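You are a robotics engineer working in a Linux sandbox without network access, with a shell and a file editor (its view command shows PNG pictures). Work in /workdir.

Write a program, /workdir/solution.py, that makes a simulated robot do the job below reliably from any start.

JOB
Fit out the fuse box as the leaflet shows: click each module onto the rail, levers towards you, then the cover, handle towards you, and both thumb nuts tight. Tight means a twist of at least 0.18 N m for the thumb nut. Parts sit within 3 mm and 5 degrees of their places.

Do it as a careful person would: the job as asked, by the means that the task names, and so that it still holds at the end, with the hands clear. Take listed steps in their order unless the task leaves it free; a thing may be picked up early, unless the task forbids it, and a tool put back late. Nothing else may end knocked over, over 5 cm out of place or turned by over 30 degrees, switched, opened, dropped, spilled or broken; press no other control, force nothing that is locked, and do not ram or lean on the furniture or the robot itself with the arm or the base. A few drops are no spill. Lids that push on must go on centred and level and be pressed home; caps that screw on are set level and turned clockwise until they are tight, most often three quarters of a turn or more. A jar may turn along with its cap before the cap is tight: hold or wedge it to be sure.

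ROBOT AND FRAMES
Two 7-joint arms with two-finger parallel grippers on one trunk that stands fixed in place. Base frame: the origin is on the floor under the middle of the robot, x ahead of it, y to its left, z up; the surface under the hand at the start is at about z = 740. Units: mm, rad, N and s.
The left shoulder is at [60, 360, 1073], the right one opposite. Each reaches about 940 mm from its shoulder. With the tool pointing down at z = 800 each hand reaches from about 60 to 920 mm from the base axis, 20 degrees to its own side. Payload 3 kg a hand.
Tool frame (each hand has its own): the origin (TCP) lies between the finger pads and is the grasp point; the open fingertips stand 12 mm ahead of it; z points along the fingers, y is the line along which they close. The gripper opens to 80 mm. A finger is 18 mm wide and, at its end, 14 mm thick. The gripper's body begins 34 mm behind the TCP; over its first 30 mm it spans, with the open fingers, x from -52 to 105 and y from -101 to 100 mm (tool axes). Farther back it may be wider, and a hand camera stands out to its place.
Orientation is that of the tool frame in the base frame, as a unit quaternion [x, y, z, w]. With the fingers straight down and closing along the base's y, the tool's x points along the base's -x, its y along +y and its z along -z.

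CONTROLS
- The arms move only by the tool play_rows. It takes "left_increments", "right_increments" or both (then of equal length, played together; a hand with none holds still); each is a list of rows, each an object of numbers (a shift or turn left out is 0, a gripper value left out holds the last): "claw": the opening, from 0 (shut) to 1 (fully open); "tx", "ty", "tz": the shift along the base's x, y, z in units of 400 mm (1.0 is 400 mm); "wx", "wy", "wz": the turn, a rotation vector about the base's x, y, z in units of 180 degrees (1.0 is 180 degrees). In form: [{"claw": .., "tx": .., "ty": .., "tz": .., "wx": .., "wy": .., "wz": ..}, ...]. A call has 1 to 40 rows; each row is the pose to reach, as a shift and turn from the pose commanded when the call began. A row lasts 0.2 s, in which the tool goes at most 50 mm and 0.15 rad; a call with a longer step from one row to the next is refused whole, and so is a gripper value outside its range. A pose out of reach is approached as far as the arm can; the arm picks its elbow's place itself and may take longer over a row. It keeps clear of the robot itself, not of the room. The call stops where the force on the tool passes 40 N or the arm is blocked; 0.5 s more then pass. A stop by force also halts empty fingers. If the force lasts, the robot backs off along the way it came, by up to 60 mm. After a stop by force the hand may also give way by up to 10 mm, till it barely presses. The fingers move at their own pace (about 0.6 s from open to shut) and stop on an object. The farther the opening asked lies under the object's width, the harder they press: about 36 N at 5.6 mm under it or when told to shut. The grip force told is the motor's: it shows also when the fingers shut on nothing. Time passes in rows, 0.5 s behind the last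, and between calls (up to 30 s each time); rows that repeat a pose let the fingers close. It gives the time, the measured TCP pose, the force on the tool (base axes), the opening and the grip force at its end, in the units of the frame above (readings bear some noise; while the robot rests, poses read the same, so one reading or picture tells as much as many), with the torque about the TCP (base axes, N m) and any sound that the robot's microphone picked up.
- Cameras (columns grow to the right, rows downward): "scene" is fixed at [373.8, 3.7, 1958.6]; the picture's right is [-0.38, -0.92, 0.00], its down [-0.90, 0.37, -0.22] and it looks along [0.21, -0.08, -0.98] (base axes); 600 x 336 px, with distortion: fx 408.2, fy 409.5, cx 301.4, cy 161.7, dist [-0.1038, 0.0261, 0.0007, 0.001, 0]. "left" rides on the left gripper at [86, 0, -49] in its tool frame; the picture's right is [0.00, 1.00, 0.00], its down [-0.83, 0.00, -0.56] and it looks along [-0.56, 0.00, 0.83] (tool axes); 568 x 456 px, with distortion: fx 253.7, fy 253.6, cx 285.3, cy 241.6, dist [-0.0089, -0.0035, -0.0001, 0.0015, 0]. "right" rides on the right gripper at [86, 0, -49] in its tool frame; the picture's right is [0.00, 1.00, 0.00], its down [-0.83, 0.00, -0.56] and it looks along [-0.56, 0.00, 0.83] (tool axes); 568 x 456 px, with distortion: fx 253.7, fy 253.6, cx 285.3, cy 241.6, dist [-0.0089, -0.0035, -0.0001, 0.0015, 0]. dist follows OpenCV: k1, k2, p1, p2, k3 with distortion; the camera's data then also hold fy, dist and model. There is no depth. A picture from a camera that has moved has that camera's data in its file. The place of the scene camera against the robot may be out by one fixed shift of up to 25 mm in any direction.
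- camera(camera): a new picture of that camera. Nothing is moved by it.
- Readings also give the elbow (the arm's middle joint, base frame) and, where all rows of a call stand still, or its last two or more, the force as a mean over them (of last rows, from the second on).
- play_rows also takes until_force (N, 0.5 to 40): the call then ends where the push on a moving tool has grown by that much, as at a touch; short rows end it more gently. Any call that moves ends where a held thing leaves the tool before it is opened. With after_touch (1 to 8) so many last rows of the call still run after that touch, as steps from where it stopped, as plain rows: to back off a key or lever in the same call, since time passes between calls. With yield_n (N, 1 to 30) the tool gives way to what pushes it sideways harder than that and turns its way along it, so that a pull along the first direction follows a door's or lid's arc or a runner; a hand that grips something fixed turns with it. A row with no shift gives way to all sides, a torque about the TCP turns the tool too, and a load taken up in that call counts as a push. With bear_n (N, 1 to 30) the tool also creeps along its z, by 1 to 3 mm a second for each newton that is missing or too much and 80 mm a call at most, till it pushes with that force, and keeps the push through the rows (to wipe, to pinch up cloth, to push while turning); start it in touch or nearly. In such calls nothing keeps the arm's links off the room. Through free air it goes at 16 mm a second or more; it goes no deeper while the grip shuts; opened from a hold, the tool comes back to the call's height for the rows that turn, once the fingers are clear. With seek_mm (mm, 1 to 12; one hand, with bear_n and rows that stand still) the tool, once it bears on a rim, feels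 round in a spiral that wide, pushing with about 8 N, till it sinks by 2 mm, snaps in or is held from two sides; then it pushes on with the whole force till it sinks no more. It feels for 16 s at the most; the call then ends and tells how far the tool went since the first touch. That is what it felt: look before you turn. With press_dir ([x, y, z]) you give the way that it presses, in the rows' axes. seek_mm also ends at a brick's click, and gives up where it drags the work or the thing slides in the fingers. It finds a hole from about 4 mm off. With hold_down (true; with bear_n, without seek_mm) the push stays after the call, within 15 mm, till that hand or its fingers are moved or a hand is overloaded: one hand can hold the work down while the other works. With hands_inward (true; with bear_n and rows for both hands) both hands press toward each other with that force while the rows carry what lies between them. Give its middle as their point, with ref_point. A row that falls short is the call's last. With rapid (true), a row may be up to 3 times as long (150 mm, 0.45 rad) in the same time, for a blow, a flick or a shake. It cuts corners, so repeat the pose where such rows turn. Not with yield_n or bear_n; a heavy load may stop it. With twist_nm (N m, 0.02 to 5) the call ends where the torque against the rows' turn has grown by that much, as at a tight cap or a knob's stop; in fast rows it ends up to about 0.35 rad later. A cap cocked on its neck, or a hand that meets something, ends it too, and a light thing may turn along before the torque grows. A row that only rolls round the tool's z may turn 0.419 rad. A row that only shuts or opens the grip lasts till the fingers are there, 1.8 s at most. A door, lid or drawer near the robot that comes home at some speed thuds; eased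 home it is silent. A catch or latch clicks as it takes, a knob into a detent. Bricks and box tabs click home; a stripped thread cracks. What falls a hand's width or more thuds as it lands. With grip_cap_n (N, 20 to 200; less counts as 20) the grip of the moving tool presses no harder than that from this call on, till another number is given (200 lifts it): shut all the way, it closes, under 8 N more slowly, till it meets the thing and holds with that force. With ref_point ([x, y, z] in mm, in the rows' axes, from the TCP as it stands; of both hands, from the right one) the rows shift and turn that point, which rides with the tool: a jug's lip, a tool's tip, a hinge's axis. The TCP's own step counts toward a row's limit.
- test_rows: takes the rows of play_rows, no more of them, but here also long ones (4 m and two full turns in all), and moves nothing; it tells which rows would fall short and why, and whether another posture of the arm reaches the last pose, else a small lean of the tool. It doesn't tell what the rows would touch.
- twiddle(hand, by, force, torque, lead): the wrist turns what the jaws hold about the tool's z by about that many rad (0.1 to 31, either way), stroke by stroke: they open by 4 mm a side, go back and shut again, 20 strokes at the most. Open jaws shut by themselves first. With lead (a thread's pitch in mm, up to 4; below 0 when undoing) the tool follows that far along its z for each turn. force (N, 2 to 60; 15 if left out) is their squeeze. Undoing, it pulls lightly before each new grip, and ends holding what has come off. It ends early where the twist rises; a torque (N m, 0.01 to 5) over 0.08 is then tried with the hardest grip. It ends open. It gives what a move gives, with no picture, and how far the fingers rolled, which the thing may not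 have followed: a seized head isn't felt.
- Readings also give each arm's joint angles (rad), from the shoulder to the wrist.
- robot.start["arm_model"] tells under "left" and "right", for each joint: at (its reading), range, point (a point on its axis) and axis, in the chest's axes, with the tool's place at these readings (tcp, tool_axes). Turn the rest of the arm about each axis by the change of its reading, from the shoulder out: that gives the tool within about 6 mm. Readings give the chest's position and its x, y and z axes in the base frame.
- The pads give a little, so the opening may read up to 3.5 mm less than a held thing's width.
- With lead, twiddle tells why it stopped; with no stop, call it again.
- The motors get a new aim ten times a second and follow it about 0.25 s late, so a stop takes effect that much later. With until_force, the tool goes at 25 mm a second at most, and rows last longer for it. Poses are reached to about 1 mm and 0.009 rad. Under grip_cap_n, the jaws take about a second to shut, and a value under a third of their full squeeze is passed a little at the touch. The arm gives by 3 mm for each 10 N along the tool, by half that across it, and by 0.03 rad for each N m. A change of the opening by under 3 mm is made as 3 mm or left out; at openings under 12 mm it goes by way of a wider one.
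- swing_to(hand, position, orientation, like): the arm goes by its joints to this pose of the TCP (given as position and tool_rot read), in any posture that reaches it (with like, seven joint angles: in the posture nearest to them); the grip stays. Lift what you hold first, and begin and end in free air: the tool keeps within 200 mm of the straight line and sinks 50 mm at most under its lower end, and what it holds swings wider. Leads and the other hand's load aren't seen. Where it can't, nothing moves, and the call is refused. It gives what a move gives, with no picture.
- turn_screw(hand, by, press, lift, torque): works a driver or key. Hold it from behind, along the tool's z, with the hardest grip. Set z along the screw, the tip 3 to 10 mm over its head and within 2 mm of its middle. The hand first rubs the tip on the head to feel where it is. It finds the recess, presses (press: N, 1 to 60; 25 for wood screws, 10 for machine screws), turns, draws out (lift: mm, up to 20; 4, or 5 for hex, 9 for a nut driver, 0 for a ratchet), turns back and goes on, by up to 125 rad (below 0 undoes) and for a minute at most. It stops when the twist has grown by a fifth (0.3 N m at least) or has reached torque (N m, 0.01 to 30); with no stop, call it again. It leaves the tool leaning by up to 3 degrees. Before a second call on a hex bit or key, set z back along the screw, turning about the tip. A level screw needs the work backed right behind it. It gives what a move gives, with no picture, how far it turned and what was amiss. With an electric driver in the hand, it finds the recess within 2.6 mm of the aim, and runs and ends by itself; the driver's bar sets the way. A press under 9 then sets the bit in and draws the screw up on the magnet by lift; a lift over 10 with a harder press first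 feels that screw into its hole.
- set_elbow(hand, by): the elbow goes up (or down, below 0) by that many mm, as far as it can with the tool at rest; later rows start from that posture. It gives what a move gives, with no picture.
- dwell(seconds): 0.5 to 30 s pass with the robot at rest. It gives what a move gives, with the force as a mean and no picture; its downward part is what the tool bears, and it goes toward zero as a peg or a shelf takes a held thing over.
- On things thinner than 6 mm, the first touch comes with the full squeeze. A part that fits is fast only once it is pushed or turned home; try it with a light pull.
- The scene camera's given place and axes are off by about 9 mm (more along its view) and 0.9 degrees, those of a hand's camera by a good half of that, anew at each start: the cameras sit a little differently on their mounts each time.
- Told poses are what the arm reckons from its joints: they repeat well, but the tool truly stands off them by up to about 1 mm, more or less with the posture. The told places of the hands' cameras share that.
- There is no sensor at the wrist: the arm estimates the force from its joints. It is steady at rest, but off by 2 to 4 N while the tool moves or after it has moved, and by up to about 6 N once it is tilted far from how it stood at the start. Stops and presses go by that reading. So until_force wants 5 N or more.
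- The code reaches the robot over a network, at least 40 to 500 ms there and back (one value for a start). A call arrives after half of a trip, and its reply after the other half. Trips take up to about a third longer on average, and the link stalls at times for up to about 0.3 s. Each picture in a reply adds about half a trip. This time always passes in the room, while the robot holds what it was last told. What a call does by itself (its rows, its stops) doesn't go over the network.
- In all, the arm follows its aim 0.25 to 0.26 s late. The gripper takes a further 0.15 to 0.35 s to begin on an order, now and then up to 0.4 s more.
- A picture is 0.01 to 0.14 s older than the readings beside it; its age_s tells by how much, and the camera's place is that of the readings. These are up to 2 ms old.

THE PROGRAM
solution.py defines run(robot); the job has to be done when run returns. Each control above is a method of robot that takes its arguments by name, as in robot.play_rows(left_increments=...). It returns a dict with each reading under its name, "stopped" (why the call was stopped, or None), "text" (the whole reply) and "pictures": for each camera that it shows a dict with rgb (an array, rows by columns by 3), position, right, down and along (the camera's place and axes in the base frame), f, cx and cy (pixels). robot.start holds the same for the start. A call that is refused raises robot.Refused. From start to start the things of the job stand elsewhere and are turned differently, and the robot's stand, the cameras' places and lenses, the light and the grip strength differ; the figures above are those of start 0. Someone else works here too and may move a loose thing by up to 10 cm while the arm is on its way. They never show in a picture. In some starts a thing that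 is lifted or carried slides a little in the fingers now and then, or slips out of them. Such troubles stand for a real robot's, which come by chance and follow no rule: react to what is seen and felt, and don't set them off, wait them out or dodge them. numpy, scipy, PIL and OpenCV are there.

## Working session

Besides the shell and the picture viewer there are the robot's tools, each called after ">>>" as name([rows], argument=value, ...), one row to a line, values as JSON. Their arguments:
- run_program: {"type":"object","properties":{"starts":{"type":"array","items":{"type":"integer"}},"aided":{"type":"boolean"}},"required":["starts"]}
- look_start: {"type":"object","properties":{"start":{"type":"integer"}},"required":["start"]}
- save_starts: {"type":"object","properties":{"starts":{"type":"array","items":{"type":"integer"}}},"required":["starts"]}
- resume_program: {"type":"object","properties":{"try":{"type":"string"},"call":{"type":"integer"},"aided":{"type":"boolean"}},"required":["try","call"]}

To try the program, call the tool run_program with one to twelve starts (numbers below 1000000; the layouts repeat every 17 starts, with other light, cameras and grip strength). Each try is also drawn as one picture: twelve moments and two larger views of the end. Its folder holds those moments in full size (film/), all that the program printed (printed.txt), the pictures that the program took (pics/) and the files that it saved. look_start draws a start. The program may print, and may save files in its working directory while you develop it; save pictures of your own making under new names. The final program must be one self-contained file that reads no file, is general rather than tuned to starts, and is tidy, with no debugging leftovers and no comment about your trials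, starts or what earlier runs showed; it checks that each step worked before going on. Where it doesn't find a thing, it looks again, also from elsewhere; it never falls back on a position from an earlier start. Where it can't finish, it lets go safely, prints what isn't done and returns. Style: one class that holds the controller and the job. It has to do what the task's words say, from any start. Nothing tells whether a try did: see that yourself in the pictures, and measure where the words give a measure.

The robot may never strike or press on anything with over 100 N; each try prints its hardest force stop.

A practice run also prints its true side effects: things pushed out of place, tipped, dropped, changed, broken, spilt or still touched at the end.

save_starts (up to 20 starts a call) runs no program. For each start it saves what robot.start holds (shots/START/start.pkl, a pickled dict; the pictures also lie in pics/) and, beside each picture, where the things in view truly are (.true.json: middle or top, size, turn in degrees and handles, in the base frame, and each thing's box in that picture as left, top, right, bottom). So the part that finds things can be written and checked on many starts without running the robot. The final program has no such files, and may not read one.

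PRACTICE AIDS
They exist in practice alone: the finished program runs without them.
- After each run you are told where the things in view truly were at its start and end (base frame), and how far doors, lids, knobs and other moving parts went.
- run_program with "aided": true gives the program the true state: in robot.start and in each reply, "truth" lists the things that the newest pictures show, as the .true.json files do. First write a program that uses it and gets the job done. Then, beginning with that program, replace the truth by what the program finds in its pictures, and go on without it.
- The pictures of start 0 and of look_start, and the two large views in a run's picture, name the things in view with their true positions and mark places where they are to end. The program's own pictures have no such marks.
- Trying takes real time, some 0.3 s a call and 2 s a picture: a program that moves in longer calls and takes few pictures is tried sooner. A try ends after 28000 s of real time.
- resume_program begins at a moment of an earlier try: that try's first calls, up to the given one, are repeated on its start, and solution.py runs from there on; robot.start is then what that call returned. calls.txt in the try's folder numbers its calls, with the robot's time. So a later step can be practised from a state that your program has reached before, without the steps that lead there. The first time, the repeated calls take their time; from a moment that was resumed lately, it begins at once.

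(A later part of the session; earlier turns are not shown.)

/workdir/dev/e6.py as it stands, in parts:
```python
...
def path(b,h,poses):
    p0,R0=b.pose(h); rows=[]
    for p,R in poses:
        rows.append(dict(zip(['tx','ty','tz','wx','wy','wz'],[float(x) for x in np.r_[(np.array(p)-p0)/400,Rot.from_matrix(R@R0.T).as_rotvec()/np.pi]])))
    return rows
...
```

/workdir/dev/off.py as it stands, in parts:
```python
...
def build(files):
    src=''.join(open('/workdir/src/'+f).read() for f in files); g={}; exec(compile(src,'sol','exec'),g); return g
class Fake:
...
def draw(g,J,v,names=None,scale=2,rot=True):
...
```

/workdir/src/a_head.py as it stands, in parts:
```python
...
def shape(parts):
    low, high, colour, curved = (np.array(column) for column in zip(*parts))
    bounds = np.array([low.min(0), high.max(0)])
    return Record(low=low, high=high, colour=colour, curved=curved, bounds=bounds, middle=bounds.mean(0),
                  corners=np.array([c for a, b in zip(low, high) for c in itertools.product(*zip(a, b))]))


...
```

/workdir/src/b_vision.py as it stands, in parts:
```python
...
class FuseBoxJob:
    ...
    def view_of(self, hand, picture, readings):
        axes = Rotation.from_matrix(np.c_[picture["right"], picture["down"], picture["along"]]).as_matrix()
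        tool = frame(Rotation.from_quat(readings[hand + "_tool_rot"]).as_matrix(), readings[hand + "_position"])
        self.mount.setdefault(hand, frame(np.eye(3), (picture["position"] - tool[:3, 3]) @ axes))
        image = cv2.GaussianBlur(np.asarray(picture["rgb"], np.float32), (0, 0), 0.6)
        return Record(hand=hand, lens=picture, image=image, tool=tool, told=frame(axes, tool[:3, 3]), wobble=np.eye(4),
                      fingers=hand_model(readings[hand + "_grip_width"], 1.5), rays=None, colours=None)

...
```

```bash
cd /workdir && cat src/c_job.py src/debug.py
```

```text
    def look(self):
        picture = self.order("camera", camera=self.hand)["pictures"][self.hand]
        view = self.view_of(self.hand, picture, self.readings)
        if DEBUG: dump(self, view)
        return view

    def tour(self, variation):
        """Views of the whole bench from both hands, taken up to this far from the usual stations."""
        views = []
        for hand in sorted(SIDE, key=lambda hand: hand != self.hand):
            self.use(hand)
            for x, y, z, yaw, lean in STATIONS[hand]:
                dx, dy, dz = self.random.uniform(-variation, variation, 3)
                self.travel(pose(x - abs(dx), y + dy, z - abs(dz), yaw, 180 + lean), claw=80)
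                views.append(self.look())
        return views

    def identify(self, views, levels):
        """Keeps what still lies where it was noted and searches these views for all the rest."""
        for name in [name for name in self.where if name not in self.fitted]:
            self.search(name, views, [self.where[name]], levels=())
        holder_known = "holder" in self.where
        for name in ("case", "leaflet", "holder", "cover", "purple", "blue", "orange", "yellow", "green"):
            if name not in self.where:
                self.search(name, views, levels=levels if name in HOMES else (0,))
        if not holder_known:
            self.search("holder", views, [self.where[name] for name in ["holder"] if name in self.where])
        for name in HOMES:
            if name not in self.where:
                self.search(name, views, levels=levels)

    def survey(self, needed):
        """Looks the bench over, again and from elsewhere until the needed things are found."""
        for attempt in range(3):
            views = self.tour(30 * attempt)
            if self.bench is None:
                self.learn_bench(views)
                if not self.calibrate(views):
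                    self.bench, self.mount = None, {}
                    continue
                self.identify(views, (0,))
                self.refine_mounts(views)
            for levels in ((0,), (6, 20, 35), (50, 68, 85)):
                if any(name not in self.where for name in needed) or levels == (0,) and self.fitted is not None and self.stale:
                    self.identify(views, levels)
            self.stale = True
            if all(name in self.where for name in needed):
                return True
        return False

    def measure_grip(self, view):
        """Finds how the held part sits in the fingers; returns how far that is from what was thought."""
        name, axes = self.load.name, view.tool[:3, :3]
        expected, trials = self.where.pop(name), []
        evidence = [self.evidence(view)]
        for spread in (0, 2, 5, 8):
            rough = self.polish(name, expected, evidence, spread * np.array([1, 0, 1, 0, 0.03, 0]), axes) if spread else expected
            self.where[name] = rough
            edges = support(self.fit([view], {name: (rough, axes, [3, 1, 3, 0.01, 0.1, 0.01])}, (6, 4, 3, 2)))
            trials.append((edges, self.where.pop(name)))
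            if edges > 0.72:
                break
        edges, self.where[name] = max(trials, key=lambda trial: trial[0])
        if DEBUG: print("    grip", name, [round(t[0], 2) for t in trials], offset(inv(view.tool) @ self.where[name], inv(view.tool) @ expected) * [1, 1, 1, 57, 57, 57])
        if edges < 0.45:
            self.where[name] = expected
            raise Setback(f"the {name} isn't seen in the fingers")
        self.load.grip = inv(self.where[name]) @ view.tool
        return misfit(name, expected, self.where[name])

    def measure_case(self, view):
        """Finds the case, and with it what is fitted, as this very view shows it."""
        expected = self.where["case"]
        prior = levelled(nudged(expected, (TABLE - expected[2, 3]) * UP)), np.eye(3), [1, 1, 0.5, 0.001, 0.001, 0.004]
        edges = support(self.fit([view], {"case": prior}, (4, 3, 2)))
        if DEBUG: print("    case", round(edges, 2), self.where["case"][:3, 3], round(heading(self.where["case"][:3, 0]), 2))
        if edges < 0.35:
            self.where["case"] = expected
            raise Setback("the case isn't where it was")
        self.where.update({name: self.where["case"] @ at for name, at in self.fitted.items()})

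    # ------------------------------------------------------------------------- moving

    def order(self, control, **arguments):
        """Calls one of the robot's controls and keeps its readings."""
        self.readings = {**self.readings, **getattr(self.robot, control)(**arguments)}
        if self.load:
            self.where[self.load.name] = self.tool() @ inv(self.load.grip)
        return self.readings

    def reading(self, name):
        return np.asarray(self.readings[f"{self.hand}_{name}"], float)

    def tool(self):
        return frame(Rotation.from_quat(self.reading("tool_rot")).as_matrix(), self.reading("position"))

    def rows(self, poses, start, claw=None):
        rows = [dict(zip(("tx", "ty", "tz", "wx", "wy", "wz"), (offset(at, start) / ([400] * 3 + [np.pi] * 3)).tolist()))
                for at in poses]
        return {self.hand + "_increments": [row if claw is None else {**row, "claw": claw / 80} for row in rows]}

    def holding(self):
        return -5 < self.reading("grip_width") - self.load.width < 4

    def play(self, poses, claw=None, **options):
        """Takes the tool through these poses, one for each row. Returns why it was stopped, if it was."""
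        start = self.tool()
        for first in range(0, len(poses), 40):
            stopped = self.order("play_rows", **self.rows(poses[first:first + 40], start, claw), **options)["stopped"]
            if DEBUG: trace_move(self, poses[min(first + 39, len(poses) - 1)], options)
            if self.load and not self.holding():
                raise Setback(f"the {self.load.name} has slipped out")
            if stopped:
                return stopped
            start = poses[min(first + 40, len(poses)) - 1]
        return None

    def move(self, *stops, claw=None, step=40):
        """Goes through free air, straight from stop to stop."""
        stopped = self.play(course(self.hand, [self.tool(), *stops], min(step, 30 if self.load else 45), 0.13), claw)
        if stopped or norm(offset(self.tool(), stops[-1])[:3]) > 20:
            raise Setback(f"the {self.hand} hand didn't get through: {stopped or 'out of reach'}")

    def travel(self, end, claw=None):
        self.move(*flight(self.tool(), end), claw=claw)

    def trim(self, target):
        """Goes to a pose nearby and takes out what the arm misses it by."""
        for _ in range(4):
            miss = offset(target, self.tool())
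            if norm(miss[:2]) < 0.3 and abs(miss[2]) < 1 and norm(miss[3:]) < 0.003:
                return
            self.move(target, step=15)

    def feel_to(self, target, step=5):
        """Goes slowly to a pose or to a touch on the way; returns how far short of the pose it ends."""
        for _ in range(5):
            before = self.tool()
            stopped = self.play(course(self.hand, [before, target], step, 0.05), until_force=8)
            short = norm(offset(target, self.tool())[:3])
            if not stopped or short < 1 or norm(offset(self.tool(), before)[:3]) < 1.5:
                break
        return short

    def jaws(self, opening):
        self.play([self.tool()] * 2, opening)

    def use(self, hand):
        """Makes this the hand at work, after the other one has gone aside."""
        if self.hand not in (None, hand):
            self.park()
        self.hand = hand

    def park(self):
        self.travel(pose(400, 560 * SIDE[self.hand], 1050, pitch=180), claw=80)

    def within_reach(self, *stops):
        """Whether the hand at work can fly to the first of these poses and go on to the others."""
        poses = course(self.hand, [self.tool(), *flight(self.tool(), stops[0]), *stops[1:]], 200, 0.6)
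        try:
            text = self.robot.test_rows(**self.rows(poses[-40:], self.tool()))["text"]
        except self.robot.Refused:
            return False
        if DEBUG and "short" in text: print("    test_rows:", [line[:300] for line in text.split("\n") if "short" in line])
        return "fall short" not in text

    # ----------------------------------------------------------------------- planning

    def rest_places(self, name):
        """Poses in which a part could be put down on free parts of the bench."""
        spots = np.mgrid[330:720:30, -520:521:40, TABLE:TABLE + 1].reshape(3, -1).T
        spots = spots[self.on_bench(spots, 90)]
        room = np.full(len(spots), 140.0)
        for other, at in self.where.items():
            if other != name:
                local = carry(inv(at), spots)
                room = np.minimum(room, norm((local - np.clip(local, *MODELS[other].bounds))[:, np.abs(at[2, :3]) < 0.9], axis=1))
        merit = room - norm((spots[:, :2] - [500, 0]) * [1, 0.5], axis=1) / 4
        places = []
        for _ in range(9):
            spot = spots[merit.argmax()]
            merit[norm(spots - spot, axis=1) < 85] = -np.inf
            for rest, yaw in itertools.product(MODELS[name].rests[:1 if name in NUTS else 5], range(0, 360, 45)):
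                at = pose(yaw=yaw) @ rest
                places.append(nudged(at, spot - middle(name, at) * [1, 1, 0] - lowest(name, at) * UP))
        return places

    def room(self, model, poses, names):
        """The least gap between a model, at any of these poses, and the things named."""
        return min((gap(model, at, MODELS[name], self.where[name]) for name in names for at in poses), default=np.inf)

    def crowding(self, name, at, grasp):
        """A toll for how little room the hand has to take or leave a part at this pose."""
        tool = at @ grasp.grip
        back = tool @ pose(z=-45)
        opened, shut = hand_model(grasp.opening, berth=3), hand_model(grasp.width, berth=3)
        others = [other for other in self.where if other != name]
        room = gap(opened, tool, BENCH, pose(z=TABLE))
        if room > 1:
            room = min(room, self.room(opened, [tool, tool @ pose(z=-20), back, nudged(back, 40 * UP), raised(back)], others),
                       self.room(shut, [tool, nudged(tool, 15 * UP), nudged(tool, 45 * UP)], others))
        return max(2.5 - room, 0) ** 2 if room > 0.3 else np.inf

    def route(self, name, direct):
        """Plans how a part gets home, if need be by way of the bench and the other hand. Returns the
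        first leg: the grasp, with its hand at work, and the pose to take the part to. None if there is no way."""
        if name not in self.grasps:
            self.grasps[name] = grasps_of(name)
        others = [other for other in self.where if other != name]
        lifted = [nudged(self.where[name], lift * UP) for lift in (10, 30)]
        if not self.load and self.room(MODELS[name], lifted, set(others) & set(HOMES) - set(self.fitted)) < -2:
            return None
        homes = [self.where["case"] @ HOMES[name] @ turn for turn in ALIKE[name]]
        places = np.array([self.where[name], *homes, *self.rest_places(name)])
        is_home = (np.arange(len(places)) > 0) & (np.arange(len(places)) <= len(homes))
        holds = [(self.hand, self.load)] * bool(self.load) + [(hand, grasp) for hand in SIDE for grasp in self.grasps[name]]
        hands = np.array([hand for hand, _ in holds])
        tools = places[:, None] @ np.array([grasp.grip for _, grasp in holds])
        cost = np.tile([grasp.toll + 0.1 * (hand != self.hand) for hand, grasp in holds], (len(places), 1))
        for hand in SIDE:
            cost[:, hands == hand] += effort(hand, tools[:, hands == hand])
        cost[is_home] += np.where([grasp.final for _, grasp in holds], (lean_of(tools[is_home]) / 10) ** 2, np.inf)
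        cost[carry(np.eye(4), tools[..., :3, 3])[..., 2] + 12 * tools[..., 2, 2] - 9 * np.abs(tools[..., 2, 0]) < TABLE + 1] = np.inf
        cost += norm(places[:, :2, 3] - places[1, :2, 3], axis=1)[:, None] / 2000
        if self.load:
            cost[0] = np.where(np.arange(len(holds)) == 0, 0, np.inf)
        weighed, tested = ({(0, 0)}, {(0, 0)}) if self.load else (set(), set())

        def shun(hand, at):
            alike = (norm(tools[..., :3, 3] - at[:3, 3], axis=-1) < 25) & ((tools[..., :3, :3] * at[:3, :3]).sum((-1, -2)) > 2.96)
            cost[alike & (hands == hand)] += 6

        for hand, at in self.shunned:
            shun(hand, at)
        for _ in range(3000):
            chain = cheapest_chain(cost, is_home, direct)
            if chain is None or len(tested) > 24:
                return None
            for place, hold in set(chain) - weighed:
                if place > len(homes) and self.room(MODELS[name], [places[place]], others) < 15:
                    cost[place] = np.inf
                cost[place, hold] += self.crowding(name, places[place], holds[hold][1])
            if not weighed.issuperset(chain):
                weighed.update(chain)
                continue
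            (_, hold), (place, _) = chain[:2]
            self.use(hands[hold])
            for end in sorted(set(chain[:2]) - tested):
                tested.add(end)
                if not self.within_reach(tools[end], tools[end] @ pose(z=-45)):
                    shun(self.hand, tools[end])
                    cost[end] = np.inf
                    break
            else:
                if DEBUG: trace_plan(self, name, chain, places, holds, tools, cost, len(weighed))
                return Record(grasp=holds[hold][1], place=places[place], turn=ALIKE[name][place - 1] if is_home[place] else None)
        return None

    # ----------------------------------------------------------------------- handling

    def pick(self, name, grasp):
        """Closes in on a part, looking twice, and lifts it. Leaves it alone if it doesn't lie as planned."""
        for height in (CRUISE, TABLE):
            expected = self.where[name]
            stop = raised(expected @ grasp.grip @ pose(z=-45), height)
            self.move(*(flight(self.tool(), stop) if height == CRUISE else [stop]), claw=grasp.opening)
            if not self.search(name, [self.look()], [expected], middle(name, expected), {0, round(lowest(name, expected) - TABLE)}):
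                raise Setback(f"the {name} isn't where it was")
            if misfit(name, expected, self.where[name]) > 8:
                return
        at = self.where[name] @ grasp.grip
        self.trim(at @ pose(z=-35))
        if self.feel_to(at) > 3:
            self.shunned.append((self.hand, at))
            raise Setback(f"something is in the way of the {name}")
        self.trim(at)
        self.jaws(0)
        self.load = Record(name=name, **vars(grasp))
        if not self.holding():
            self.shunned.append((self.hand, at))
            raise Setback(f"the fingers have missed the {name}")
        self.move(nudged(self.tool(), 30 * UP), step=8)
        self.move(raised(self.tool()))

    def let_go(self):
        """Opens the fingers, draws them back and lifts the hand."""
        opening, self.load = self.load.opening, None
        self.jaws(opening)
        back = self.tool() @ pose(z=-45)
        self.move(back, step=15)

    def set_down(self, place):
        """Stands the held part on the bench, unless it turns out to sit otherwise in the fingers."""
        self.travel(nudged(place @ self.load.grip, 40 * UP))
        if self.measure_grip(self.look()) > 8:
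            return
        name, at = self.load.name, place @ self.load.grip
        self.trim(nudged(at, 25 * UP))
        if self.feel_to(nudged(at, -UP), 3) > 5:
            self.shunned.append((self.hand, at))
            raise Setback(f"something is in the way where the {name} was to stand")
        self.let_go()
        self.where[name] = place

    def aim(self, turn, shift):
        """The tool pose at which the held part stands that far, in the case's axes, from its home."""
        return self.where["case"] @ pose(*shift) @ HOMES[self.load.name] @ turn @ self.load.grip

    def line_up(self, turn, shift):
        """Measures the held part and the case in one picture and corrects the hand's place by them."""
        for _ in range(3):
            view = self.look()
            self.measure_grip(view)
            self.measure_case(view)
            error = misfit(self.load.name, self.where[self.load.name], self.aim(turn, shift) @ inv(self.load.grip))
            self.trim(self.aim(turn, shift))
            if error < 3:
                return

    def press_home(self, seat):
        """Presses the held module down in small steps, holding the hand over its seat. Returns whether it is fast."""
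        for _ in range(14):
            depth = self.tool()[2, 3] - seat[2, 3]
            stopped = self.play([nudged(seat, (depth - 2.5) * UP)] * 2)
            force = self.reading("force")[2]
            if stopped or force > 32 or force > 12 and self.tool()[2, 3] - seat[2, 3] < 1.2:
                break
        low = self.tool()
        self.play([nudged(low, (0.3 * max(self.reading("force")[2], 0) + 3) * UP)] * 3)
        if DEBUG: print("    pressed", round(low[2, 3] - seat[2, 3], 2), "rose", round(self.tool()[2, 3] - low[2, 3], 2))
        return low[2, 3] - seat[2, 3] < 2.5 and self.tool()[2, 3] - low[2, 3] < 1.3

    def click_in(self, name, turn):
        """Brings the held module down beside its neighbour, closes up to it and clicks it onto the rail."""
        beside = [MODULES[other][0] - MODULES[name][0] for other in self.fitted]
        aside = 2.5 * (any(-40 < y < 0 for y in beside) - any(0 < y < 40 for y in beside))
        self.travel(self.aim(turn, (0, aside, 90)))
        self.line_up(turn, (0, aside, 90))
        if self.feel_to(self.aim(turn, (0, aside, 14))) > 4:
            raise Setback(f"something is in the way of the {name} in the case")
        for forward in (0, -0.7, 0.7):
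            self.line_up(turn, (0, aside, 14))
            self.trim(self.aim(turn, (forward, 0, 9)))
            if self.press_home(self.aim(turn, (forward, 0, 0))):
                return
            self.move(self.aim(turn, (0, 0, 14)), step=5)
        raise Setback(f"the {name} doesn't click in")

    def put_on(self, turn):
        """Lowers the held cover over the modules and the studs."""
        self.travel(self.aim(turn, (0, 0, 90)))
        self.line_up(turn, (0, 0, 90))
        for attempt in range(4):
            self.move(self.aim(turn, (0, 0, 40)), step=10)
            self.line_up(turn, (0, 0, 33))
            seat = self.aim(turn, (0, 0, 0))
            if self.feel_to(nudged(seat, -UP), 2.5) > 2.5:
                self.play([self.tool()] * 10, bear_n=10, **({"seek_mm": 3} if attempt else {"yield_n": 2}))
            if DEBUG: print("    cover depth", round(self.tool()[2, 3] - seat[2, 3], 2))
            if self.tool()[2, 3] - seat[2, 3] < 2:
                return
        raise Setback("the cover doesn't go on")

    def screw_on(self, name, turn):
        """Sets the held nut on its stud and turns it down until it is tight."""
        self.travel(self.aim(turn, (0, 0, 45)))
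        self.line_up(turn, (0, 0, 45))
        for _ in range(3):
            self.move(self.aim(turn, (0, 0, 20)), step=10)
            self.line_up(turn, (0, 0, 18))
            seat = self.aim(turn, (0, 0, 0))
            self.feel_to(nudged(seat, 4 * UP), 2)
            self.play([self.tool()] * 6, bear_n=6)
            if DEBUG: print("    nut depth", round(self.tool()[2, 3] - seat[2, 3], 2))
            if self.tool()[2, 3] - seat[2, 3] < 8.5:
                break
        else:
            raise Setback(f"the {name} doesn't find its stud")
        for _ in range(6):
            stopped = self.order("twiddle", hand=self.hand, by=14, force=15, torque=0.28, lead=1.0)["stopped"]
            if DEBUG: trace_move(self, seat, "twiddle")
            if stopped:
                break
        if "torque asked for" not in (stopped or "") or self.tool()[2, 3] - seat[2, 3] > 2.5:
            raise Setback(f"the {name} hasn't come tight on the cover")

    def install(self, name, turn):
        """Fits the held part, lets go of it and checks in a picture that it sits in its place."""
        if name in MODULES:
            self.click_in(name, turn)
        elif name in NUTS:
            self.screw_on(name, turn)
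        else:
            self.put_on(turn)
        self.let_go()
        view = self.look()
        self.measure_case(view)
        self.where[name] = home = self.where["case"] @ HOMES[name] @ turn
        edges = support(self.fit([view], {name: (home, np.eye(3), [2, 2, 2, 0.02, 0.02, 0.02])}, (6, 4, 3, 2)))
        if DEBUG: print("    seated", name, round(edges, 2), offset(self.where[name], home) * [1, 1, 1, 57, 57, 57])
        if edges < 0.45 or misfit(name, home, self.where[name]) > 3:
            raise Setback(f"the {name} doesn't sit in its place")
        self.where[name], self.fitted[name] = home, HOMES[name] @ turn

    def back_off(self):
        """After a setback: gets the hand up into free air, with its load if it still has one."""
        if self.load and not self.holding():
            self.load = None
        for _ in range(2):
            try:
                start = self.tool()
                self.move(raised(start if self.load else start @ pose(z=-40)), step=15) if self.load else self.move(start @ pose(z=-40), raised(start @ pose(z=-40)), step=15)
                return
            except Setback:
                self.load = self.load if self.load and self.holding() else None

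    def bring(self, name, only_aside=False):
        """Takes a part home, leg by leg, or only out of the way. Returns whether that is done."""
        direct, setbacks = not only_aside, 0
        for _ in range(24):
            try:
                if not self.load and (name not in self.where or self.doubt) and not self.survey(["case", name]):
                    return False
                self.doubt = self.doubt and bool(self.load)
                leg = self.route(name, direct)
                if leg is None:
                    return False
                if not self.load:
                    self.pick(name, leg.grasp)
                elif leg.turn is not None:
                    direct = False
                    self.install(name, leg.turn)
                    return True
                else:
                    self.set_down(leg.place)
                    if not self.load and only_aside:
                        return True
                    direct = direct or not self.load
            except Setback as trouble:
                print(f"Setback: {trouble}.")
                self.back_off()
                self.doubt, setbacks = True, setbacks + 1
                direct = direct or not (self.load or only_aside)
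                if setbacks > 7:
                    break
        return False

    # ------------------------------------------------------------------------ the job

    def fit_part(self, name):
        """Brings a part home; where there is no way to it, first clears away the nearest loose parts."""
        for _ in range(3):
            if self.bring(name):
                return True
            if self.load or name not in self.where:
                return False
            loose = [other for other in HOMES if other in self.where and other not in (name, *self.fitted)]
            loose.sort(key=lambda other: gap(MODELS[name], self.where[name], MODELS[other], self.where[other]))
            if not any(self.bring(other, only_aside=True) for other in loose[:3] if not self.load):
                return False
        return False

    def run(self):
        self.doubt = self.stale = False
        for hand in SIDE:
            self.use(hand)
        self.survey(["case", *HOMES])
        for name in HOMES:
            if DEBUG: print("==", name, self.readings["time_s"])
            if "case" not in self.where or not self.fit_part(name):
                break
        self.park()
        missing = [name for name in HOMES if name not in self.fitted]
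        print(f"Not fitted: {', '.join(missing)}." if missing else "The fuse box is fitted out.")


def run(robot):
    FuseBoxJob(robot).run()


DEBUG = 1
import pickle as _pickle, time as _time
np.set_printoptions(precision=2, suppress=True, linewidth=200)
_n = [0]


def dump(job, view):
    _n[0] += 1
    lens = {k: v for k, v in view.lens.items() if k != "rgb"}
    png = cv2.imencode(".png", np.asarray(view.lens["rgb"]))[1]
    state = {k: v for k, v in job.readings.items() if k.startswith(("left", "right", "time"))}
    _pickle.dump(dict(lens=lens, png=png, hand=view.hand, state=state, where=dict(job.where), mount=dict(job.mount), bench=job.bench,
                      bench_colour=job.bench_colour, load=job.load and dict(vars(job.load)), fitted=dict(job.fitted), truth=job.readings.get("truth")),
                 open(f"v{_n[0]:03d}.pkl", "wb"))
    print(f"  [v{_n[0]:03d}]", view.hand, view.tool[:3, 3], "t", job.readings["time_s"], "cpu", round(_time.process_time()))


def trace_move(job, target, options):
    r = job.readings
    extra = [l[:160] for l in r["text"].split("\n") if not l.startswith(("left_", "right_", "chest", "time_s", "truth", "stops so far", "left joints", "right joints"))]
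    miss = offset(job.tool(), target) * [1, 1, 1, 57.3, 57.3, 57.3]
    print("      >", job.hand[0], target[:3, 3].round(1), "miss", miss.round(1), "F", job.reading("force"), "w", job.reading("grip_width"), options or "", *extra)


def trace_plan(job, name, chain, places, holds, tools, cost, count):
    print("  plan", name, "weighed", count, "cpu", round(_time.process_time()))
    for place, hold in chain:
        hand, g = holds[hold]
        t = tools[place, hold]
        print("     ", place, hand, "part", places[place][:3, 3].round(), places[place][2, :3].round(1), "grip", g.grip[:3, 3].round(1), "w", g.width, "lean", round(float(lean_of(t))),
              "yaw", round(np.degrees(stance(t)[3])), "posture", np.round(posture(hand, t)), "cost", round(cost[place, hold], 2))
```

```bash
cd /workdir && ls runs/012_start44 | head -100 && wc runs/012_start44/printed.txt && grep -v "^      >" runs/012_start44/printed.txt | cut -c1-220 | tail -n 170
```

```text
calls.txt
film
film.png
pics
printed.txt
solution.py
v001.pkl
v002.pkl
v003.pkl
v004.pkl
v005.pkl
v006.pkl
v007.pkl
v008.pkl
v009.pkl
v010.pkl
v011.pkl
v012.pkl
v013.pkl
v014.pkl
v015.pkl
v016.pkl
v017.pkl
v018.pkl
v019.pkl
v020.pkl
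v021.pkl
v022.pkl
v023.pkl
v024.pkl
v025.pkl
v026.pkl
v027.pkl
v028.pkl
v029.pkl
v030.pkl
v031.pkl
v032.pkl
v033.pkl
v034.pkl
v035.pkl
v036.pkl
v037.pkl
v038.pkl
v039.pkl
v040.pkl
v041.pkl
v042.pkl
v043.pkl
v044.pkl
v045.pkl
v046.pkl
v047.pkl
v048.pkl
v049.pkl
v050.pkl
v051.pkl
v052.pkl
v053.pkl
v054.pkl
v055.pkl
v056.pkl
v057.pkl
v058.pkl
v059.pkl
v060.pkl
v061.pkl
v062.pkl
v063.pkl
v064.pkl
v065.pkl
v066.pkl
v067.pkl
v068.pkl
  671 11633 56872 runs/012_start44/printed.txt
    case 0.69 [639.4  -64.49 740.27] 0.01
    seated orange 0.78 [ 0.3  -0.86 -1.57 -0.12 -0.59 -0.17]
== yellow 272.1
  plan yellow weighed 6 cpu 38
      0 left part [698. 274. 747.] [0. 0. 1.] grip [ 0. -3. 61.] w 45 lean 1 yaw -90 posture [559.  37. -36.] cost 0.26
      1 left part [ 639. -118.  759.] [-0.  0.  1.] grip [ 0. -3. 61.] w 45 lean 0 yaw -90 posture [667.  54.  -5.] cost 0.36
  [v036] left [698.1 269.6 920.3] t 276.4 cpu 38
    found yellow 0.95 0.33 [697.6 272.8 746.4] [ 0. -0.  1.] -1 of 1
  [v037] left [697.  269.5 852.9] t 277.6 cpu 38
    found yellow 0.76 0.32 [697.4 272.6 746.6] [0. 0. 1.] -1 of 1
  plan yellow weighed 2 cpu 39
      0 left part [697. 273. 860.] [0. 0. 1.] grip [ 0. -3. 61.] w 45 lean 0 yaw -91 posture [558.  48. -38.] cost 0.0
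      1 left part [ 639. -118.  759.] [-0.  0.  1.] grip [ 0. -3. 61.] w 45 lean 0 yaw -90 posture [667.  54.  -5.] cost 0.36
  [v038] left [ 639.5 -125.2  909.5] t 291.7 cpu 39
    grip yellow [(0.9)] [-0.52  0.14  0.57  0.06  0.35 -0.22]
    case 0.75 [639.27 -64.33 739.81] -0.03
  [v039] left [ 639.3 -122.3  834.1] t 298.7 cpu 39
    grip yellow [(0.85)] [ 2.86 -0.19 -0.28  0.13  2.76 -0.11]
    case 0.71 [639.37 -64.19 740.06] 0.03
  [v040] left [ 638.8 -122.5  834.9] t 302.1 cpu 39
    grip yellow [(0.62), (0.65), (0.25), (0.65)] [ 0.75  0.    0.08  0.03  0.79 -0.04]
    case 0.71 [639.22 -63.98 740.22] 0.05
    pressed 1.18 rose 0.0
  [v041] left [ 639.8 -118.1  865.7] t 318.7 cpu 40
    case 0.72 [639.46 -64.62 740.04] -0.04
    seated yellow 0.85 [ 0.29 -0.83 -0.36  0.1   0.01  0.22]
== green 318.7
  plan green weighed 6 cpu 40
      0 left part [582. 293. 746.] [0. 0. 1.] grip [ 0. -3. 61.] w 45 lean 0 yaw -90 posture [440.  24. -37.] cost 0.28
      1 left part [ 639. -137.  759.] [0. 0. 1.] grip [ 0. -3. 61.] w 45 lean 0 yaw -90 posture [679.  56.  -4.] cost 0.65
  [v042] left [580.4 290.2 920.5] t 323.4 cpu 40
    found green 0.96 0.29 [581.5 292.7 746.3] [ 0. -0.  1.] 0 of 1
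  [v043] left [581.6 289.8 852.8] t 324.6 cpu 41
    found green 0.94 0.28 [581.3 292.8 746.1] [0. 0. 1.] 0 of 1
  plan green weighed 2 cpu 41
      0 left part [581. 293. 859.] [-0. -0.  1.] grip [ 0. -3. 61.] w 45 lean 0 yaw -90 posture [442.  40. -38.] cost 0.0
      1 left part [ 639. -137.  759.] [0. 0. 1.] grip [ 0. -3. 61.] w 45 lean 0 yaw -90 posture [679.  56.  -4.] cost 0.65
  [v044] left [ 639.2 -142.6  910.3] t 340.7 cpu 41
    grip green [(0.92)] [-1.16  0.24  0.39 -0.06  0.53  0.06]
    case 0.7 [639.3  -63.97 739.93] -0.01
  [v045] left [ 638.9 -139.9  911.2] t 341.7 cpu 41
    grip green [(0.94)] [-0.07  0.1  -0.07 -0.06 -0.15  0.01]
    case 0.73 [639.35 -64.09 740.01] -0.03
  [v046] left [ 638.9 -139.8  834.6] t 348.8 cpu 42
    grip green [(0.84)] [ 2.76 -0.22 -0.31  0.16  2.78 -0.01]
    case 0.72 [639.22 -64.3  740.32] 0.05
  [v047] left [ 638.9 -140.3  834.7] t 352.3 cpu 42
    grip green [(0.76)] [-0.08 -0.11  0.27  0.03  0.31  0.02]
    case 0.76 [638.92 -64.32 740.17] 0.05
    pressed -0.77 rose 0.1
  [v048] left [ 634.3 -133.4  857.1] t 373.3 cpu 42
    case 0.61 [639.25 -64.44 740.06] -0.01
    seated green 0.85 [ 0.73 -0.16 -1.    0.18 -0.47  0.13]
== blank 373.3
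  plan blank weighed 69 cpu 44
      0 left part [436.  69. 748.] [ 0.  1. -0.] grip [ 0.   7.9 60.5] w 45 lean 13 yaw -79 posture [ 346.   10. -111.] cost 0.91
      285 left part [480.   0. 740.] [0. 0. 1.] grip [ 0.   7.9 60.5] w 45 lean 77 yaw 180 posture [434.  70.  34.] cost 2.58
      285 right part [480.   0. 740.] [0. 0. 1.] grip [ 0. -3. 61.] w 45 lean 0 yaw 180 posture [472.  27. -95.] cost 0.27
      1 right part [ 639. -154.  759.] [0. 0. 1.] grip [ 0. -3. 61.] w 45 lean 0 yaw 90 posture [528.  35. -26.] cost 0.41
  [v049] left [422.5 138.6 920.4] t 378.1 cpu 44
    found blank 0.79 0.75 [436.2  69.7 748.5] [ 0.  1. -0.] -169 of 1
  [v050] left [421.7 138.2 799.6] t 379.7 cpu 44
    found blank 0.8 0.5 [436.2  68.8 748.5] [-0.  1.  0.] -169 of 1
  plan blank weighed 15 cpu 45
      0 left part [436.  69. 912.] [0. 1. 0.] grip [ 0.   7.9 60.5] w 45 lean 13 yaw -79 posture [320.  25. -22.] cost 0.0
      285 left part [480.   0. 740.] [0. 0. 1.] grip [ 0.   7.9 60.5] w 45 lean 77 yaw 180 posture [434.  70.  34.] cost 2.58
      285 right part [480.   0. 740.] [0. 0. 1.] grip [ 0. -3. 61.] w 45 lean 0 yaw 180 posture [472.  27. -95.] cost 0.27
      1 right part [ 639. -154.  759.] [0. 0. 1.] grip [ 0. -3. 61.] w 45 lean 0 yaw 90 posture [528.  35. -26.] cost 0.41
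  [v051] left [472.   -1.  840.1] t 400.6 cpu 45
    grip blank [(0.65), (0.0), (0.58), (0.58)] [-7.65  0.    1.51 -0.03 -2.25  0.03]
  plan blank weighed 15 cpu 46
      0 left part [480.  -1. 772.] [-0.  0.  1.] grip [ 0.  10.4 67.9] w 45 lean 77 yaw -180 posture [420.  68.  31.] cost 0.0
      285 left part [480.   0. 740.] [0. 0. 1.] grip [ 0.  10.4 67.9] w 45 lean 79 yaw -180 posture [431.  73.  34.] cost 2.72
      285 right part [480.   0. 740.] [0. 0. 1.] grip [ 0. -3. 61.] w 45 lean 0 yaw 180 posture [472.  27. -95.] cost 0.27
      1 right part [ 639. -154.  759.] [0. 0. 1.] grip [ 0. -3. 61.] w 45 lean 0 yaw 90 posture [528.  35. -26.] cost 0.41
  [v052] left [469.7   0.3 847.8] t 408.3 cpu 46
    grip blank [(0.46), (0.53), (0.56), (0.54)] [-10.05   0.19   5.7   -0.15  -6.63   0.16]
  plan blank weighed 195 cpu 49
      0 left part [483.  -0. 769.] [0.  0.1 1. ] grip [ 0.3 23.1 76.7] w 45 lean 79 yaw 180 posture [415.  70.  31.] cost 0.0
      54 left part [ 366. -144.  748.] [0. 1. 0.] grip [ 0.3 23.1 76.7] w 45 lean 4 yaw -135 posture [497.  26. -47.] cost 0.24
      54 left part [ 366. -144.  748.] [0. 1. 0.] grip [ 0.   7.9 60.5] w 45 lean 13 yaw -135 posture [505.  27. -65.] cost 0.3
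      285 left part [480.   0. 740.] [0. 0. 1.] grip [ 0.   7.9 60.5] w 45 lean 77 yaw 180 posture [434.  70.  34.] cost 2.58
      285 right part [480.   0. 740.] [0. 0. 1.] grip [ 0. -3. 61.] w 45 lean 0 yaw 180 posture [472.  27. -95.] cost 0.27
      1 right part [ 639. -154.  759.] [0. 0. 1.] grip [ 0. -3. 61.] w 45 lean 0 yaw 90 posture [528.  35. -26.] cost 0.41
  [v053] left [420.4 -89.6 812.5] t 416.9 cpu 49
    grip blank [(0.46), (0.6), (0.55), (0.58)] [-2.72 -0.    1.05  0.01  4.06  0.  ]
  plan blank weighed 31 cpu 50
      0 left part [ 366. -144.  748.] [0. 1. 0.] grip [ 0.   7.9 60.5] w 45 lean 13 yaw -135 posture [505.  27. -65.] cost 0.3
      285 left part [480.   0. 740.] [0. 0. 1.] grip [ 0.   7.9 60.5] w 45 lean 77 yaw 180 posture [434.  70.  34.] cost 2.58
      285 right part [480.   0. 740.] [0. 0. 1.] grip [ 0. -3. 61.] w 45 lean 0 yaw 180 posture [472.  27. -95.] cost 0.27
      1 right part [ 639. -154.  759.] [0. 0. 1.] grip [ 0. -3. 61.] w 45 lean 0 yaw 90 posture [528.  35. -26.] cost 0.41
  [v054] left [416.8 -94.6 921.1] t 427.9 cpu 50
    found blank 0.71 0.71 [ 379.5 -129.5  748.5] [ 0.  1. -0.] 135 of 4
  plan blank weighed 31 cpu 51
      0 left part [ 379. -129.  748.] [ 0.  1. -0.] grip [ 0.   7.9 60.5] w 45 lean 13 yaw -135 posture [504.  27. -67.] cost 0.3
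      285 left part [480.   0. 740.] [0. 0. 1.] grip [ 0.   7.9 60.5] w 45 lean 77 yaw 180 posture [434.  70.  34.] cost 2.58
      285 right part [480.   0. 740.] [0. 0. 1.] grip [ 0. -3. 61.] w 45 lean 0 yaw 180 posture [472.  27. -95.] cost 0.27
      1 right part [ 639. -154.  759.] [0. 0. 1.] grip [ 0. -3. 61.] w 45 lean 0 yaw 90 posture [528.  35. -26.] cost 0.41
  [v055] left [429.1 -80.  919.2] t 430.4 cpu 51
    found blank 0.61 0.67 [ 379.6 -129.6  748.5] [ 0.  1. -0.] 135 of 6
  [v056] left [428.9 -80.  801.1] t 432.0 cpu 51
    found blank 0.78 0.42 [ 378.5 -130.2  748.5] [ 0.  1. -0.] 135 of 1
  plan blank weighed 15 cpu 52
      0 left part [ 378. -131.  912.] [ 0.  1. -0.] grip [ 0.   7.9 60.5] w 45 lean 13 yaw -135 posture [489.  43. -56.] cost 0.0
      285 left part [480.   0. 740.] [0. 0. 1.] grip [ 0.   7.9 60.5] w 45 lean 77 yaw 180 posture [434.  70.  34.] cost 2.58
      285 right part [480.   0. 740.] [0. 0. 1.] grip [ 0. -3. 61.] w 45 lean 0 yaw 180 posture [472.  27. -95.] cost 0.27
      1 right part [ 639. -154.  759.] [0. 0. 1.] grip [ 0. -3. 61.] w 45 lean 0 yaw 90 posture [528.  35. -26.] cost 0.41
  [v057] left [471.9   0.3 840.3] t 452.3 cpu 52
    grip blank [(0.65), (0.62), (0.56), (0.57)] [-7.07  0.    2.75  0.09 -1.8   0.  ]
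  plan blank weighed 15 cpu 53
      0 left part [481.   1. 772.] [0. 0. 1.] grip [ 0.  11.1 67.7] w 45 lean 77 yaw 180 posture [418.  69.  31.] cost 0.0
      285 left part [480.   0. 740.] [0. 0. 1.] grip [ 0.  11.1 67.7] w 45 lean 79 yaw 180 posture [430.  72.  34.] cost 2.7
      285 right part [480.   0. 740.] [0. 0. 1.] grip [ 0. -3. 61.] w 45 lean 0 yaw 180 posture [472.  27. -95.] cost 0.27
      1 right part [ 639. -154.  759.] [0. 0. 1.] grip [ 0. -3. 61.] w 45 lean 0 yaw 90 posture [528.  35. -26.] cost 0.41
  [v058] left [469.3  -0.4 848.1] t 460.0 cpu 53
    grip blank [(0.58), (0.59), (0.36), (0.22)] [-4.97  0.    3.79 -0.16 -1.42  0.1 ]
  plan blank weighed 12 cpu 54
      0 right part [480.   0. 740.] [0. 0. 1.] grip [ 0. -3. 61.] w 45 lean 0 yaw 180 posture [472.  27. -95.] cost 0.27
      1 right part [ 639. -154.  759.] [0. 0. 1.] grip [ 0. -3. 61.] w 45 lean 0 yaw 90 posture [528.  35. -26.] cost 0.41
  [v059] right [482.7   0.4 920.4] t 483.6 cpu 54
    found blank 0.92 0.72 [478.7  -4.3 748.5] [0. 1. 0.] 85 of 4
  plan red weighed 4 cpu 57
      0 left part [698. 176. 747.] [ 0. -0.  1.] grip [ 0.  0. 61.] w 45 lean 1 yaw -90 posture [576.  38. -29.] cost 0.19
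      242 left part [390.   0. 740.] [0. 0. 1.] grip [ 0.  0. 61.] w 45 lean 0 yaw -90 posture [406.  20.   2.] cost 0.22
      242 right part [390.   0. 740.] [0. 0. 1.] grip [ 0.  0. 61.] w 45 lean 0 yaw 90 posture [406.  20.   2.] cost 0.12
      1 right part [639.  17. 759.] [0. 0. 1.] grip [ 0.  0. 61.] w 45 lean 0 yaw 90 posture [605.  44. -12.] cost 0.0
  [v060] left [696.4 177.1 920.2] t 497.5 cpu 57
    found red 0.97 0.38 [697.5 175.4 745.9] [0. 0. 1.] 0 of 1
  [v061] left [697.4 174.9 852.1] t 498.7 cpu 58
    found red 0.88 0.31 [697.3 175.4 745.9] [0. 0. 1.] 0 of 1
  plan red weighed 3 cpu 58
      0 left part [697. 175. 859.] [0. 0. 1.] grip [ 0.  0. 61.] w 45 lean 0 yaw -90 posture [577.  50. -29.] cost 0.0
      242 left part [390.   0. 740.] [0. 0. 1.] grip [ 0.  0. 61.] w 45 lean 0 yaw -90 posture [406.  20.   2.] cost 0.12
      242 left part [390.   0. 740.] [0. 0. 1.] grip [ 0.  0. 61.] w 45 lean 0 yaw -90 posture [406.  20.   2.] cost 0.12
      1 left part [639.  17. 759.] [0. 0. 1.] grip [ 0.  0. 61.] w 45 lean 0 yaw -90 posture [587.  42. -14.] cost 0.0
  [v062] left [389.9  -0.5 840.7] t 516.0 cpu 58
    grip red [(0.82)] [ 0.9   0.06 -0.84  0.14  0.49 -0.42]
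  plan red weighed 3 cpu 63
      0 left part [390.   0. 740.] [0. 0. 1.] grip [ 0.  0. 61.] w 45 lean 0 yaw -90 posture [406.  20.   2.] cost 0.12
      242 left part [390.   0. 740.] [0. 0. 1.] grip [ 0.  0. 61.] w 45 lean 0 yaw -90 posture [406.  20.   2.] cost 0.12
      242 left part [390.   0. 740.] [0. 0. 1.] grip [ 0.  0. 61.] w 45 lean 0 yaw -90 posture [406.  20.   2.] cost 0.12
      1 left part [639.  17. 759.] [0. 0. 1.] grip [ 0.  0. 61.] w 45 lean 0 yaw -90 posture [587.  42. -14.] cost 0.0
  [v063] left [390.2   0.7 920.1] t 530.4 cpu 63
    found red 0.88 0.42 [389.7   0.7 740. ] [0. 0. 1.] -1 of 1
  [v064] left [389.8  -0.1 845.9] t 531.6 cpu 63
    found red 0.88 0.32 [389.6   0.7 740. ] [0. 0. 1.] 0 of 1
  plan red weighed 3 cpu 63
      0 left part [390.   1. 860.] [-0. -0.  1.] grip [ 0.  0. 61.] w 45 lean 0 yaw -91 posture [404.  38.   1.] cost 0.0
      242 left part [390.   0. 740.] [0. 0. 1.] grip [ 0.  0. 61.] w 45 lean 0 yaw -90 posture [406.  20.   2.] cost 0.12
      242 left part [390.   0. 740.] [0. 0. 1.] grip [ 0.  0. 61.] w 45 lean 0 yaw -90 posture [406.  20.   2.] cost 0.12
      1 left part [639.  17. 759.] [0. 0. 1.] grip [ 0.  0. 61.] w 45 lean 0 yaw -90 posture [587.  42. -14.] cost 0.0
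  [v065] left [389.   -0.5 841.2] t 546.4 cpu 63
    grip red [(0.83)] [ 0.02  0.35  0.3  -0.13  0.63 -0.33]
  plan red weighed 3 cpu 66
      0 left part [390.   0. 740.] [0. 0. 1.] grip [ 0.  0. 61.] w 45 lean 0 yaw -90 posture [406.  20.   2.] cost 0.12
      242 left part [390.   0. 740.] [0. 0. 1.] grip [ 0.  0. 61.] w 45 lean 0 yaw -90 posture [406.  20.   2.] cost 0.12
      242 left part [390.   0. 740.] [0. 0. 1.] grip [ 0.  0. 61.] w 45 lean 0 yaw -90 posture [406.  20.   2.] cost 0.12
      1 left part [639.  17. 759.] [0. 0. 1.] grip [ 0.  0. 61.] w 45 lean 0 yaw -90 posture [587.  42. -14.] cost 0.0
  [v066] left [390.3   0.  919.9] t 560.1 cpu 66
    found red 0.88 0.42 [390.4   1.2 740. ] [0. 0. 1.] -1 of 1
  [v067] left [390.6   0.1 846.4] t 561.3 cpu 66
    found red 0.88 0.32 [390.6   1.  740. ] [-0.  0.  1.] 0 of 1
  plan red weighed 3 cpu 67
      0 left part [390.   2. 858.] [-0.  0.  1.] grip [ 0.  0. 61.] w 45 lean 0 yaw -91 posture [405.  38.   2.] cost 0.0
      242 left part [390.   0. 740.] [0. 0. 1.] grip [ 0.  0. 61.] w 45 lean 0 yaw -90 posture [406.  20.   2.] cost 0.12
      242 left part [390.   0. 740.] [0. 0. 1.] grip [ 0.  0. 61.] w 45 lean 0 yaw -90 posture [406.  20.   2.] cost 0.12
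      1 left part [639.  17. 759.] [0. 0. 1.] grip [ 0.  0. 61.] w 45 lean 0 yaw -90 posture [587.  42. -14.] cost 0.0
  [v068] left [390.2  -1.  841.6] t 577.2 cpu 67
    grip red [(0.82)] [-0.41  0.41  0.43 -0.2   0.31 -0.29]
Not fitted: blank, grey, red, cover, first nut, second nut.
```

```bash
cd /workdir && cat dev/off.py && cat mk.sh && ls dev && head -30 runs/012_start44/calls.txt | cut -c1-200; ls -la --time-style=full-iso runs/012_start44/*.pkl | awk '{print $7,$9}' | sed -n '1,70p' | awk 'NR%4==1'
```

```text
import sys,pickle,glob,time,numpy as np,cv2
np.set_printoptions(precision=2,suppress=True,linewidth=220)
def build(files):
    src=''.join(open('/workdir/src/'+f).read() for f in files); g={}; exec(compile(src,'sol','exec'),g); return g
class Fake:
    class Refused(Exception): pass
    def __init__(s,start): s.start=start
def folder(k): return glob.glob(f'/workdir/runs/00[89]_start{k}/')[0]
def pics(k): return [pickle.load(open(p,'rb')) for p in sorted(glob.glob(folder(k)+'p0*.pkl'))]
def handof(d): return 'left' if np.linalg.norm(np.array(d['position'])-d['state']['left_position'])<150 else 'right'
def truthposes(g,truths):
    T={}
    for t in truths: T[t['name']+(str(round(t['centre'][0]/5)) if 'nut' in t['name'] else '')]=t
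    pose=g['pose']; W={}; nuts=list(g['NUTS'])
    for n,t in T.items():
        x,y,z=t['centre']; yaw=t['yaw']+90
        if 'case' in n: W['case']=pose(x,y,740,yaw)
        elif 'cover' in n: W['cover']=pose(x,y,t['foot_top_z'][0],yaw)
        elif 'holder' in n: W['holder']=pose(x,y,740,yaw)
        elif 'leaflet' in n: W['leaflet']=pose(x,y,740,yaw)@pose(-96,0,0,pitch=20)
        elif 'nut' in n:
            if nuts: W[nuts.pop(0)]=pose(x,y,t['foot_top_z'][0])
        else:
            k=n.split()[0]; h=34 if k=='blank' else 37.5
            if t['tilt']<20: W[k]=pose(x,y,z-h,yaw)
            else: W[k]=[pose(x,y,z,t['yaw']+s*r,0,r)@pose(0,0,-h) for r in (90,-90) for s in (1,-1)]
    return W
def draw(g,J,v,names=None,scale=2,rot=True):
    im=cv2.resize(np.asarray(v.lens['rgb'])[:,:,::-1].copy(),None,fx=scale,fy=scale,interpolation=cv2.INTER_CUBIC)
    for n in names or J.where:
        m=J.match_edges(v,n,2)
        if m is None: continue
        uv=g['project'](v.lens,g['carry'](np.linalg.inv(J.eye(v))@J.where[n],m.points))
        for u,e in zip(uv,m.miss): cv2.circle(im,tuple(int(x) for x in np.round((u+.5)*scale-.5)),1,(0,255,255) if e<1 else (0,0,255),-1)
    return cv2.rotate(im,cv2.ROTATE_180) if rot else im
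#!/bin/sh
cd /workdir; cat src/a_head.py src/b_vision.py src/c_job.py src/debug.py "$@" > solution.py; python3 -m py_compile solution.py; rm -rf __pycache__
ba1.py
base.py
e1.py
e2.py
e3.py
e4.py
e5.py
e6.py
geo.py
m_case.py
m_cov.py
m_mod.py
meas.py
mont.py
o1.py
o2.py
off.py
t1.py
t2.py
t3.py
t4.py
t5.py
t6.py
t7.py
t8.py
t9.py
1 2.4 s play_rows
2 5.5 s play_rows
3 5.5 s camera
4 8.7 s play_rows
5 8.8 s camera
6 11.5 s play_rows
7 11.6 s camera
8 15.8 s play_rows
9 15.8 s camera
10 19.2 s play_rows
11 19.3 s camera
12 22.9 s play_rows
13 23.0 s camera
14 25.8 s play_rows
15 25.8 s camera
16 29.4 s play_rows
17 32.2 s play_rows
18 32.2 s camera
19 35.4 s play_rows
20 35.5 s camera
21 37.9 s play_rows
22 37.9 s camera
23 41.4 s play_rows
24 41.4 s camera
25 44.8 s play_rows
26 44.9 s camera
27 48.5 s play_rows
28 48.6 s camera
29 51.4 s play_rows
30 51.4 s camera
08:51:34.042831858 runs/012_start44/v001.pkl
08:52:09.369136685 runs/012_start44/v005.pkl
08:52:53.873688626 runs/012_start44/v009.pkl
08:53:32.773547898 runs/012_start44/v013.pkl
08:57:31.246526169 runs/012_start44/v017.pkl
09:00:11.519802710 runs/012_start44/v021.pkl
09:03:29.175717339 runs/012_start44/v025.pkl
09:05:36.044646995 runs/012_start44/v029.pkl
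09:07:57.927277750 runs/012_start44/v033.pkl
09:09:52.545677102 runs/012_start44/v037.pkl
09:12:33.757114653 runs/012_start44/v041.pkl
09:13:47.754063465 runs/012_start44/v045.pkl
09:17:05.545087275 runs/012_start44/v049.pkl
09:19:49.640036514 runs/012_start44/v053.pkl
09:22:55.093530047 runs/012_start44/v057.pkl
09:26:23.961490615 runs/012_start44/v061.pkl
09:29:12.075563062 runs/012_start44/v065.pkl
```

```bash
cd /workdir && for d in runs/008_start* runs/009_start*; do echo $d $(ls -la --time-style=full-iso $d/*.pkl | awk '{print substr($7,1,8)}' | sed -n '1p;$p' | tr '\n' ' ') $(tail -1 $d/calls.txt); done
cat > dev/rv.py <<'EOF'
"""restore a job from a vNNN dump"""
import sys,pickle,numpy as np,cv2,glob
from off import *
from types import SimpleNamespace as Record
FILES=['a_head.py','b_vision.py','c_job.py']
def G(debug=1):
    g=build(FILES); g['DEBUG']=debug; return g
def load(g,run,n):
    d=pickle.load(open(glob.glob(f'/workdir/runs/{run}*/v{n:03d}.pkl')[0],'rb'))
    J=g['FuseBoxJob'](Fake(d['state']))
    J.where=dict(d['where']); J.mount=dict(d['mount']); J.bench=d['bench']; J.bench_colour=d['bench_colour']; J.fitted=dict(d['fitted']); J.hand=d['hand']
    J.load=d['load'] and Record(**d['load'])
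    lens=dict(d['lens'],rgb=cv2.imdecode(d['png'],1))
    return J,J.view_of(d['hand'],lens,d['state']),d
def sheet(ims,cols,path):
    h,w=ims[0].shape[:2]; ims=list(ims)
    while len(ims)%cols: ims.append(np.zeros_like(ims[0]))
    cv2.imwrite(path,np.vstack([np.hstack(ims[i:i+cols]) for i in range(0,len(ims),cols)]))
EOF
cat > /tmp/a.py <<'EOF'
import sys; sys.path.insert(0,'/workdir/dev')
from rv import *
g=G(); ims=[]
for n in (50,51,52,53,57,58):
    J,v,d=load(g,'012',n)
    ims.append(cv2.resize(draw(g,J,v,['blank'],scale=2,rot=False),None,fx=.6,fy=.6,interpolation=cv2.INTER_AREA))
    print(n,[ (t['centre'],t.get('tilt'),t.get('yaw')) for t in d['truth'] if 'blank' in t['name']], g['middle']('blank',J.where['blank']), d['state']['left_grip_width'])
sheet(ims,3,'/tmp/o.png')
EOF
export OMP_NUM_THREADS=1 OPENBLAS_NUM_THREADS=1; python3 /tmp/a.py
```

```text
runs/008_start17 07:37:31 07:37:17 31 52.2 s play_rows
runs/008_start18 07:38:18 07:38:05 31 44.8 s play_rows
runs/008_start19 07:36:43 07:36:28 31 47.8 s play_rows
runs/008_start20 07:36:43 07:36:28 31 57.7 s play_rows
runs/008_start21 07:36:40 07:36:28 31 45.7 s play_rows
runs/008_start22 07:37:28 07:37:18 31 48.7 s play_rows
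runs/008_start23 07:37:28 07:37:17 31 45.0 s play_rows
runs/008_start24 07:36:41 07:36:28 31 44.1 s play_rows
runs/008_start25 07:37:31 07:37:15 31 47.2 s play_rows
runs/009_start26 07:42:19 07:42:06 31 49.3 s play_rows
runs/009_start27 07:43:14 07:43:00 31 44.4 s play_rows
runs/009_start28 07:43:08 07:42:53 31 44.7 s play_rows
runs/009_start29 07:42:19 07:42:06 31 46.1 s play_rows
runs/009_start30 07:42:21 07:42:07 31 47.2 s play_rows
runs/009_start31 07:43:14 07:43:00 31 45.3 s play_rows
runs/009_start32 07:43:12 07:42:58 31 47.6 s play_rows
runs/009_start33 07:42:20 07:42:07 31 54.9 s play_rows
50 [([429.0, 103.0, 749.0], 90, -79.0)] [429.47 102.97 748.49] 57.6
51 [([479.0, -1.0, 815.0], 0, 180.0)] [479.93  -1.09 813.63] 44.0
52 [([478.0, 0.0, 823.0], 2, 180.0)] [479.83   0.22 813.83] 44.0
53 [([404.0, -107.0, 802.0], 81, -137.0)] [ 390.5  -119.86  789.11] 44.0
57 [([481.0, 0.0, 814.0], 1, 180.0)] [479.94   0.36 813.87] 44.0
58 [([479.0, 0.0, 823.0], 2, -180.0)] [480.4   -0.53 814.43] 44.0
```

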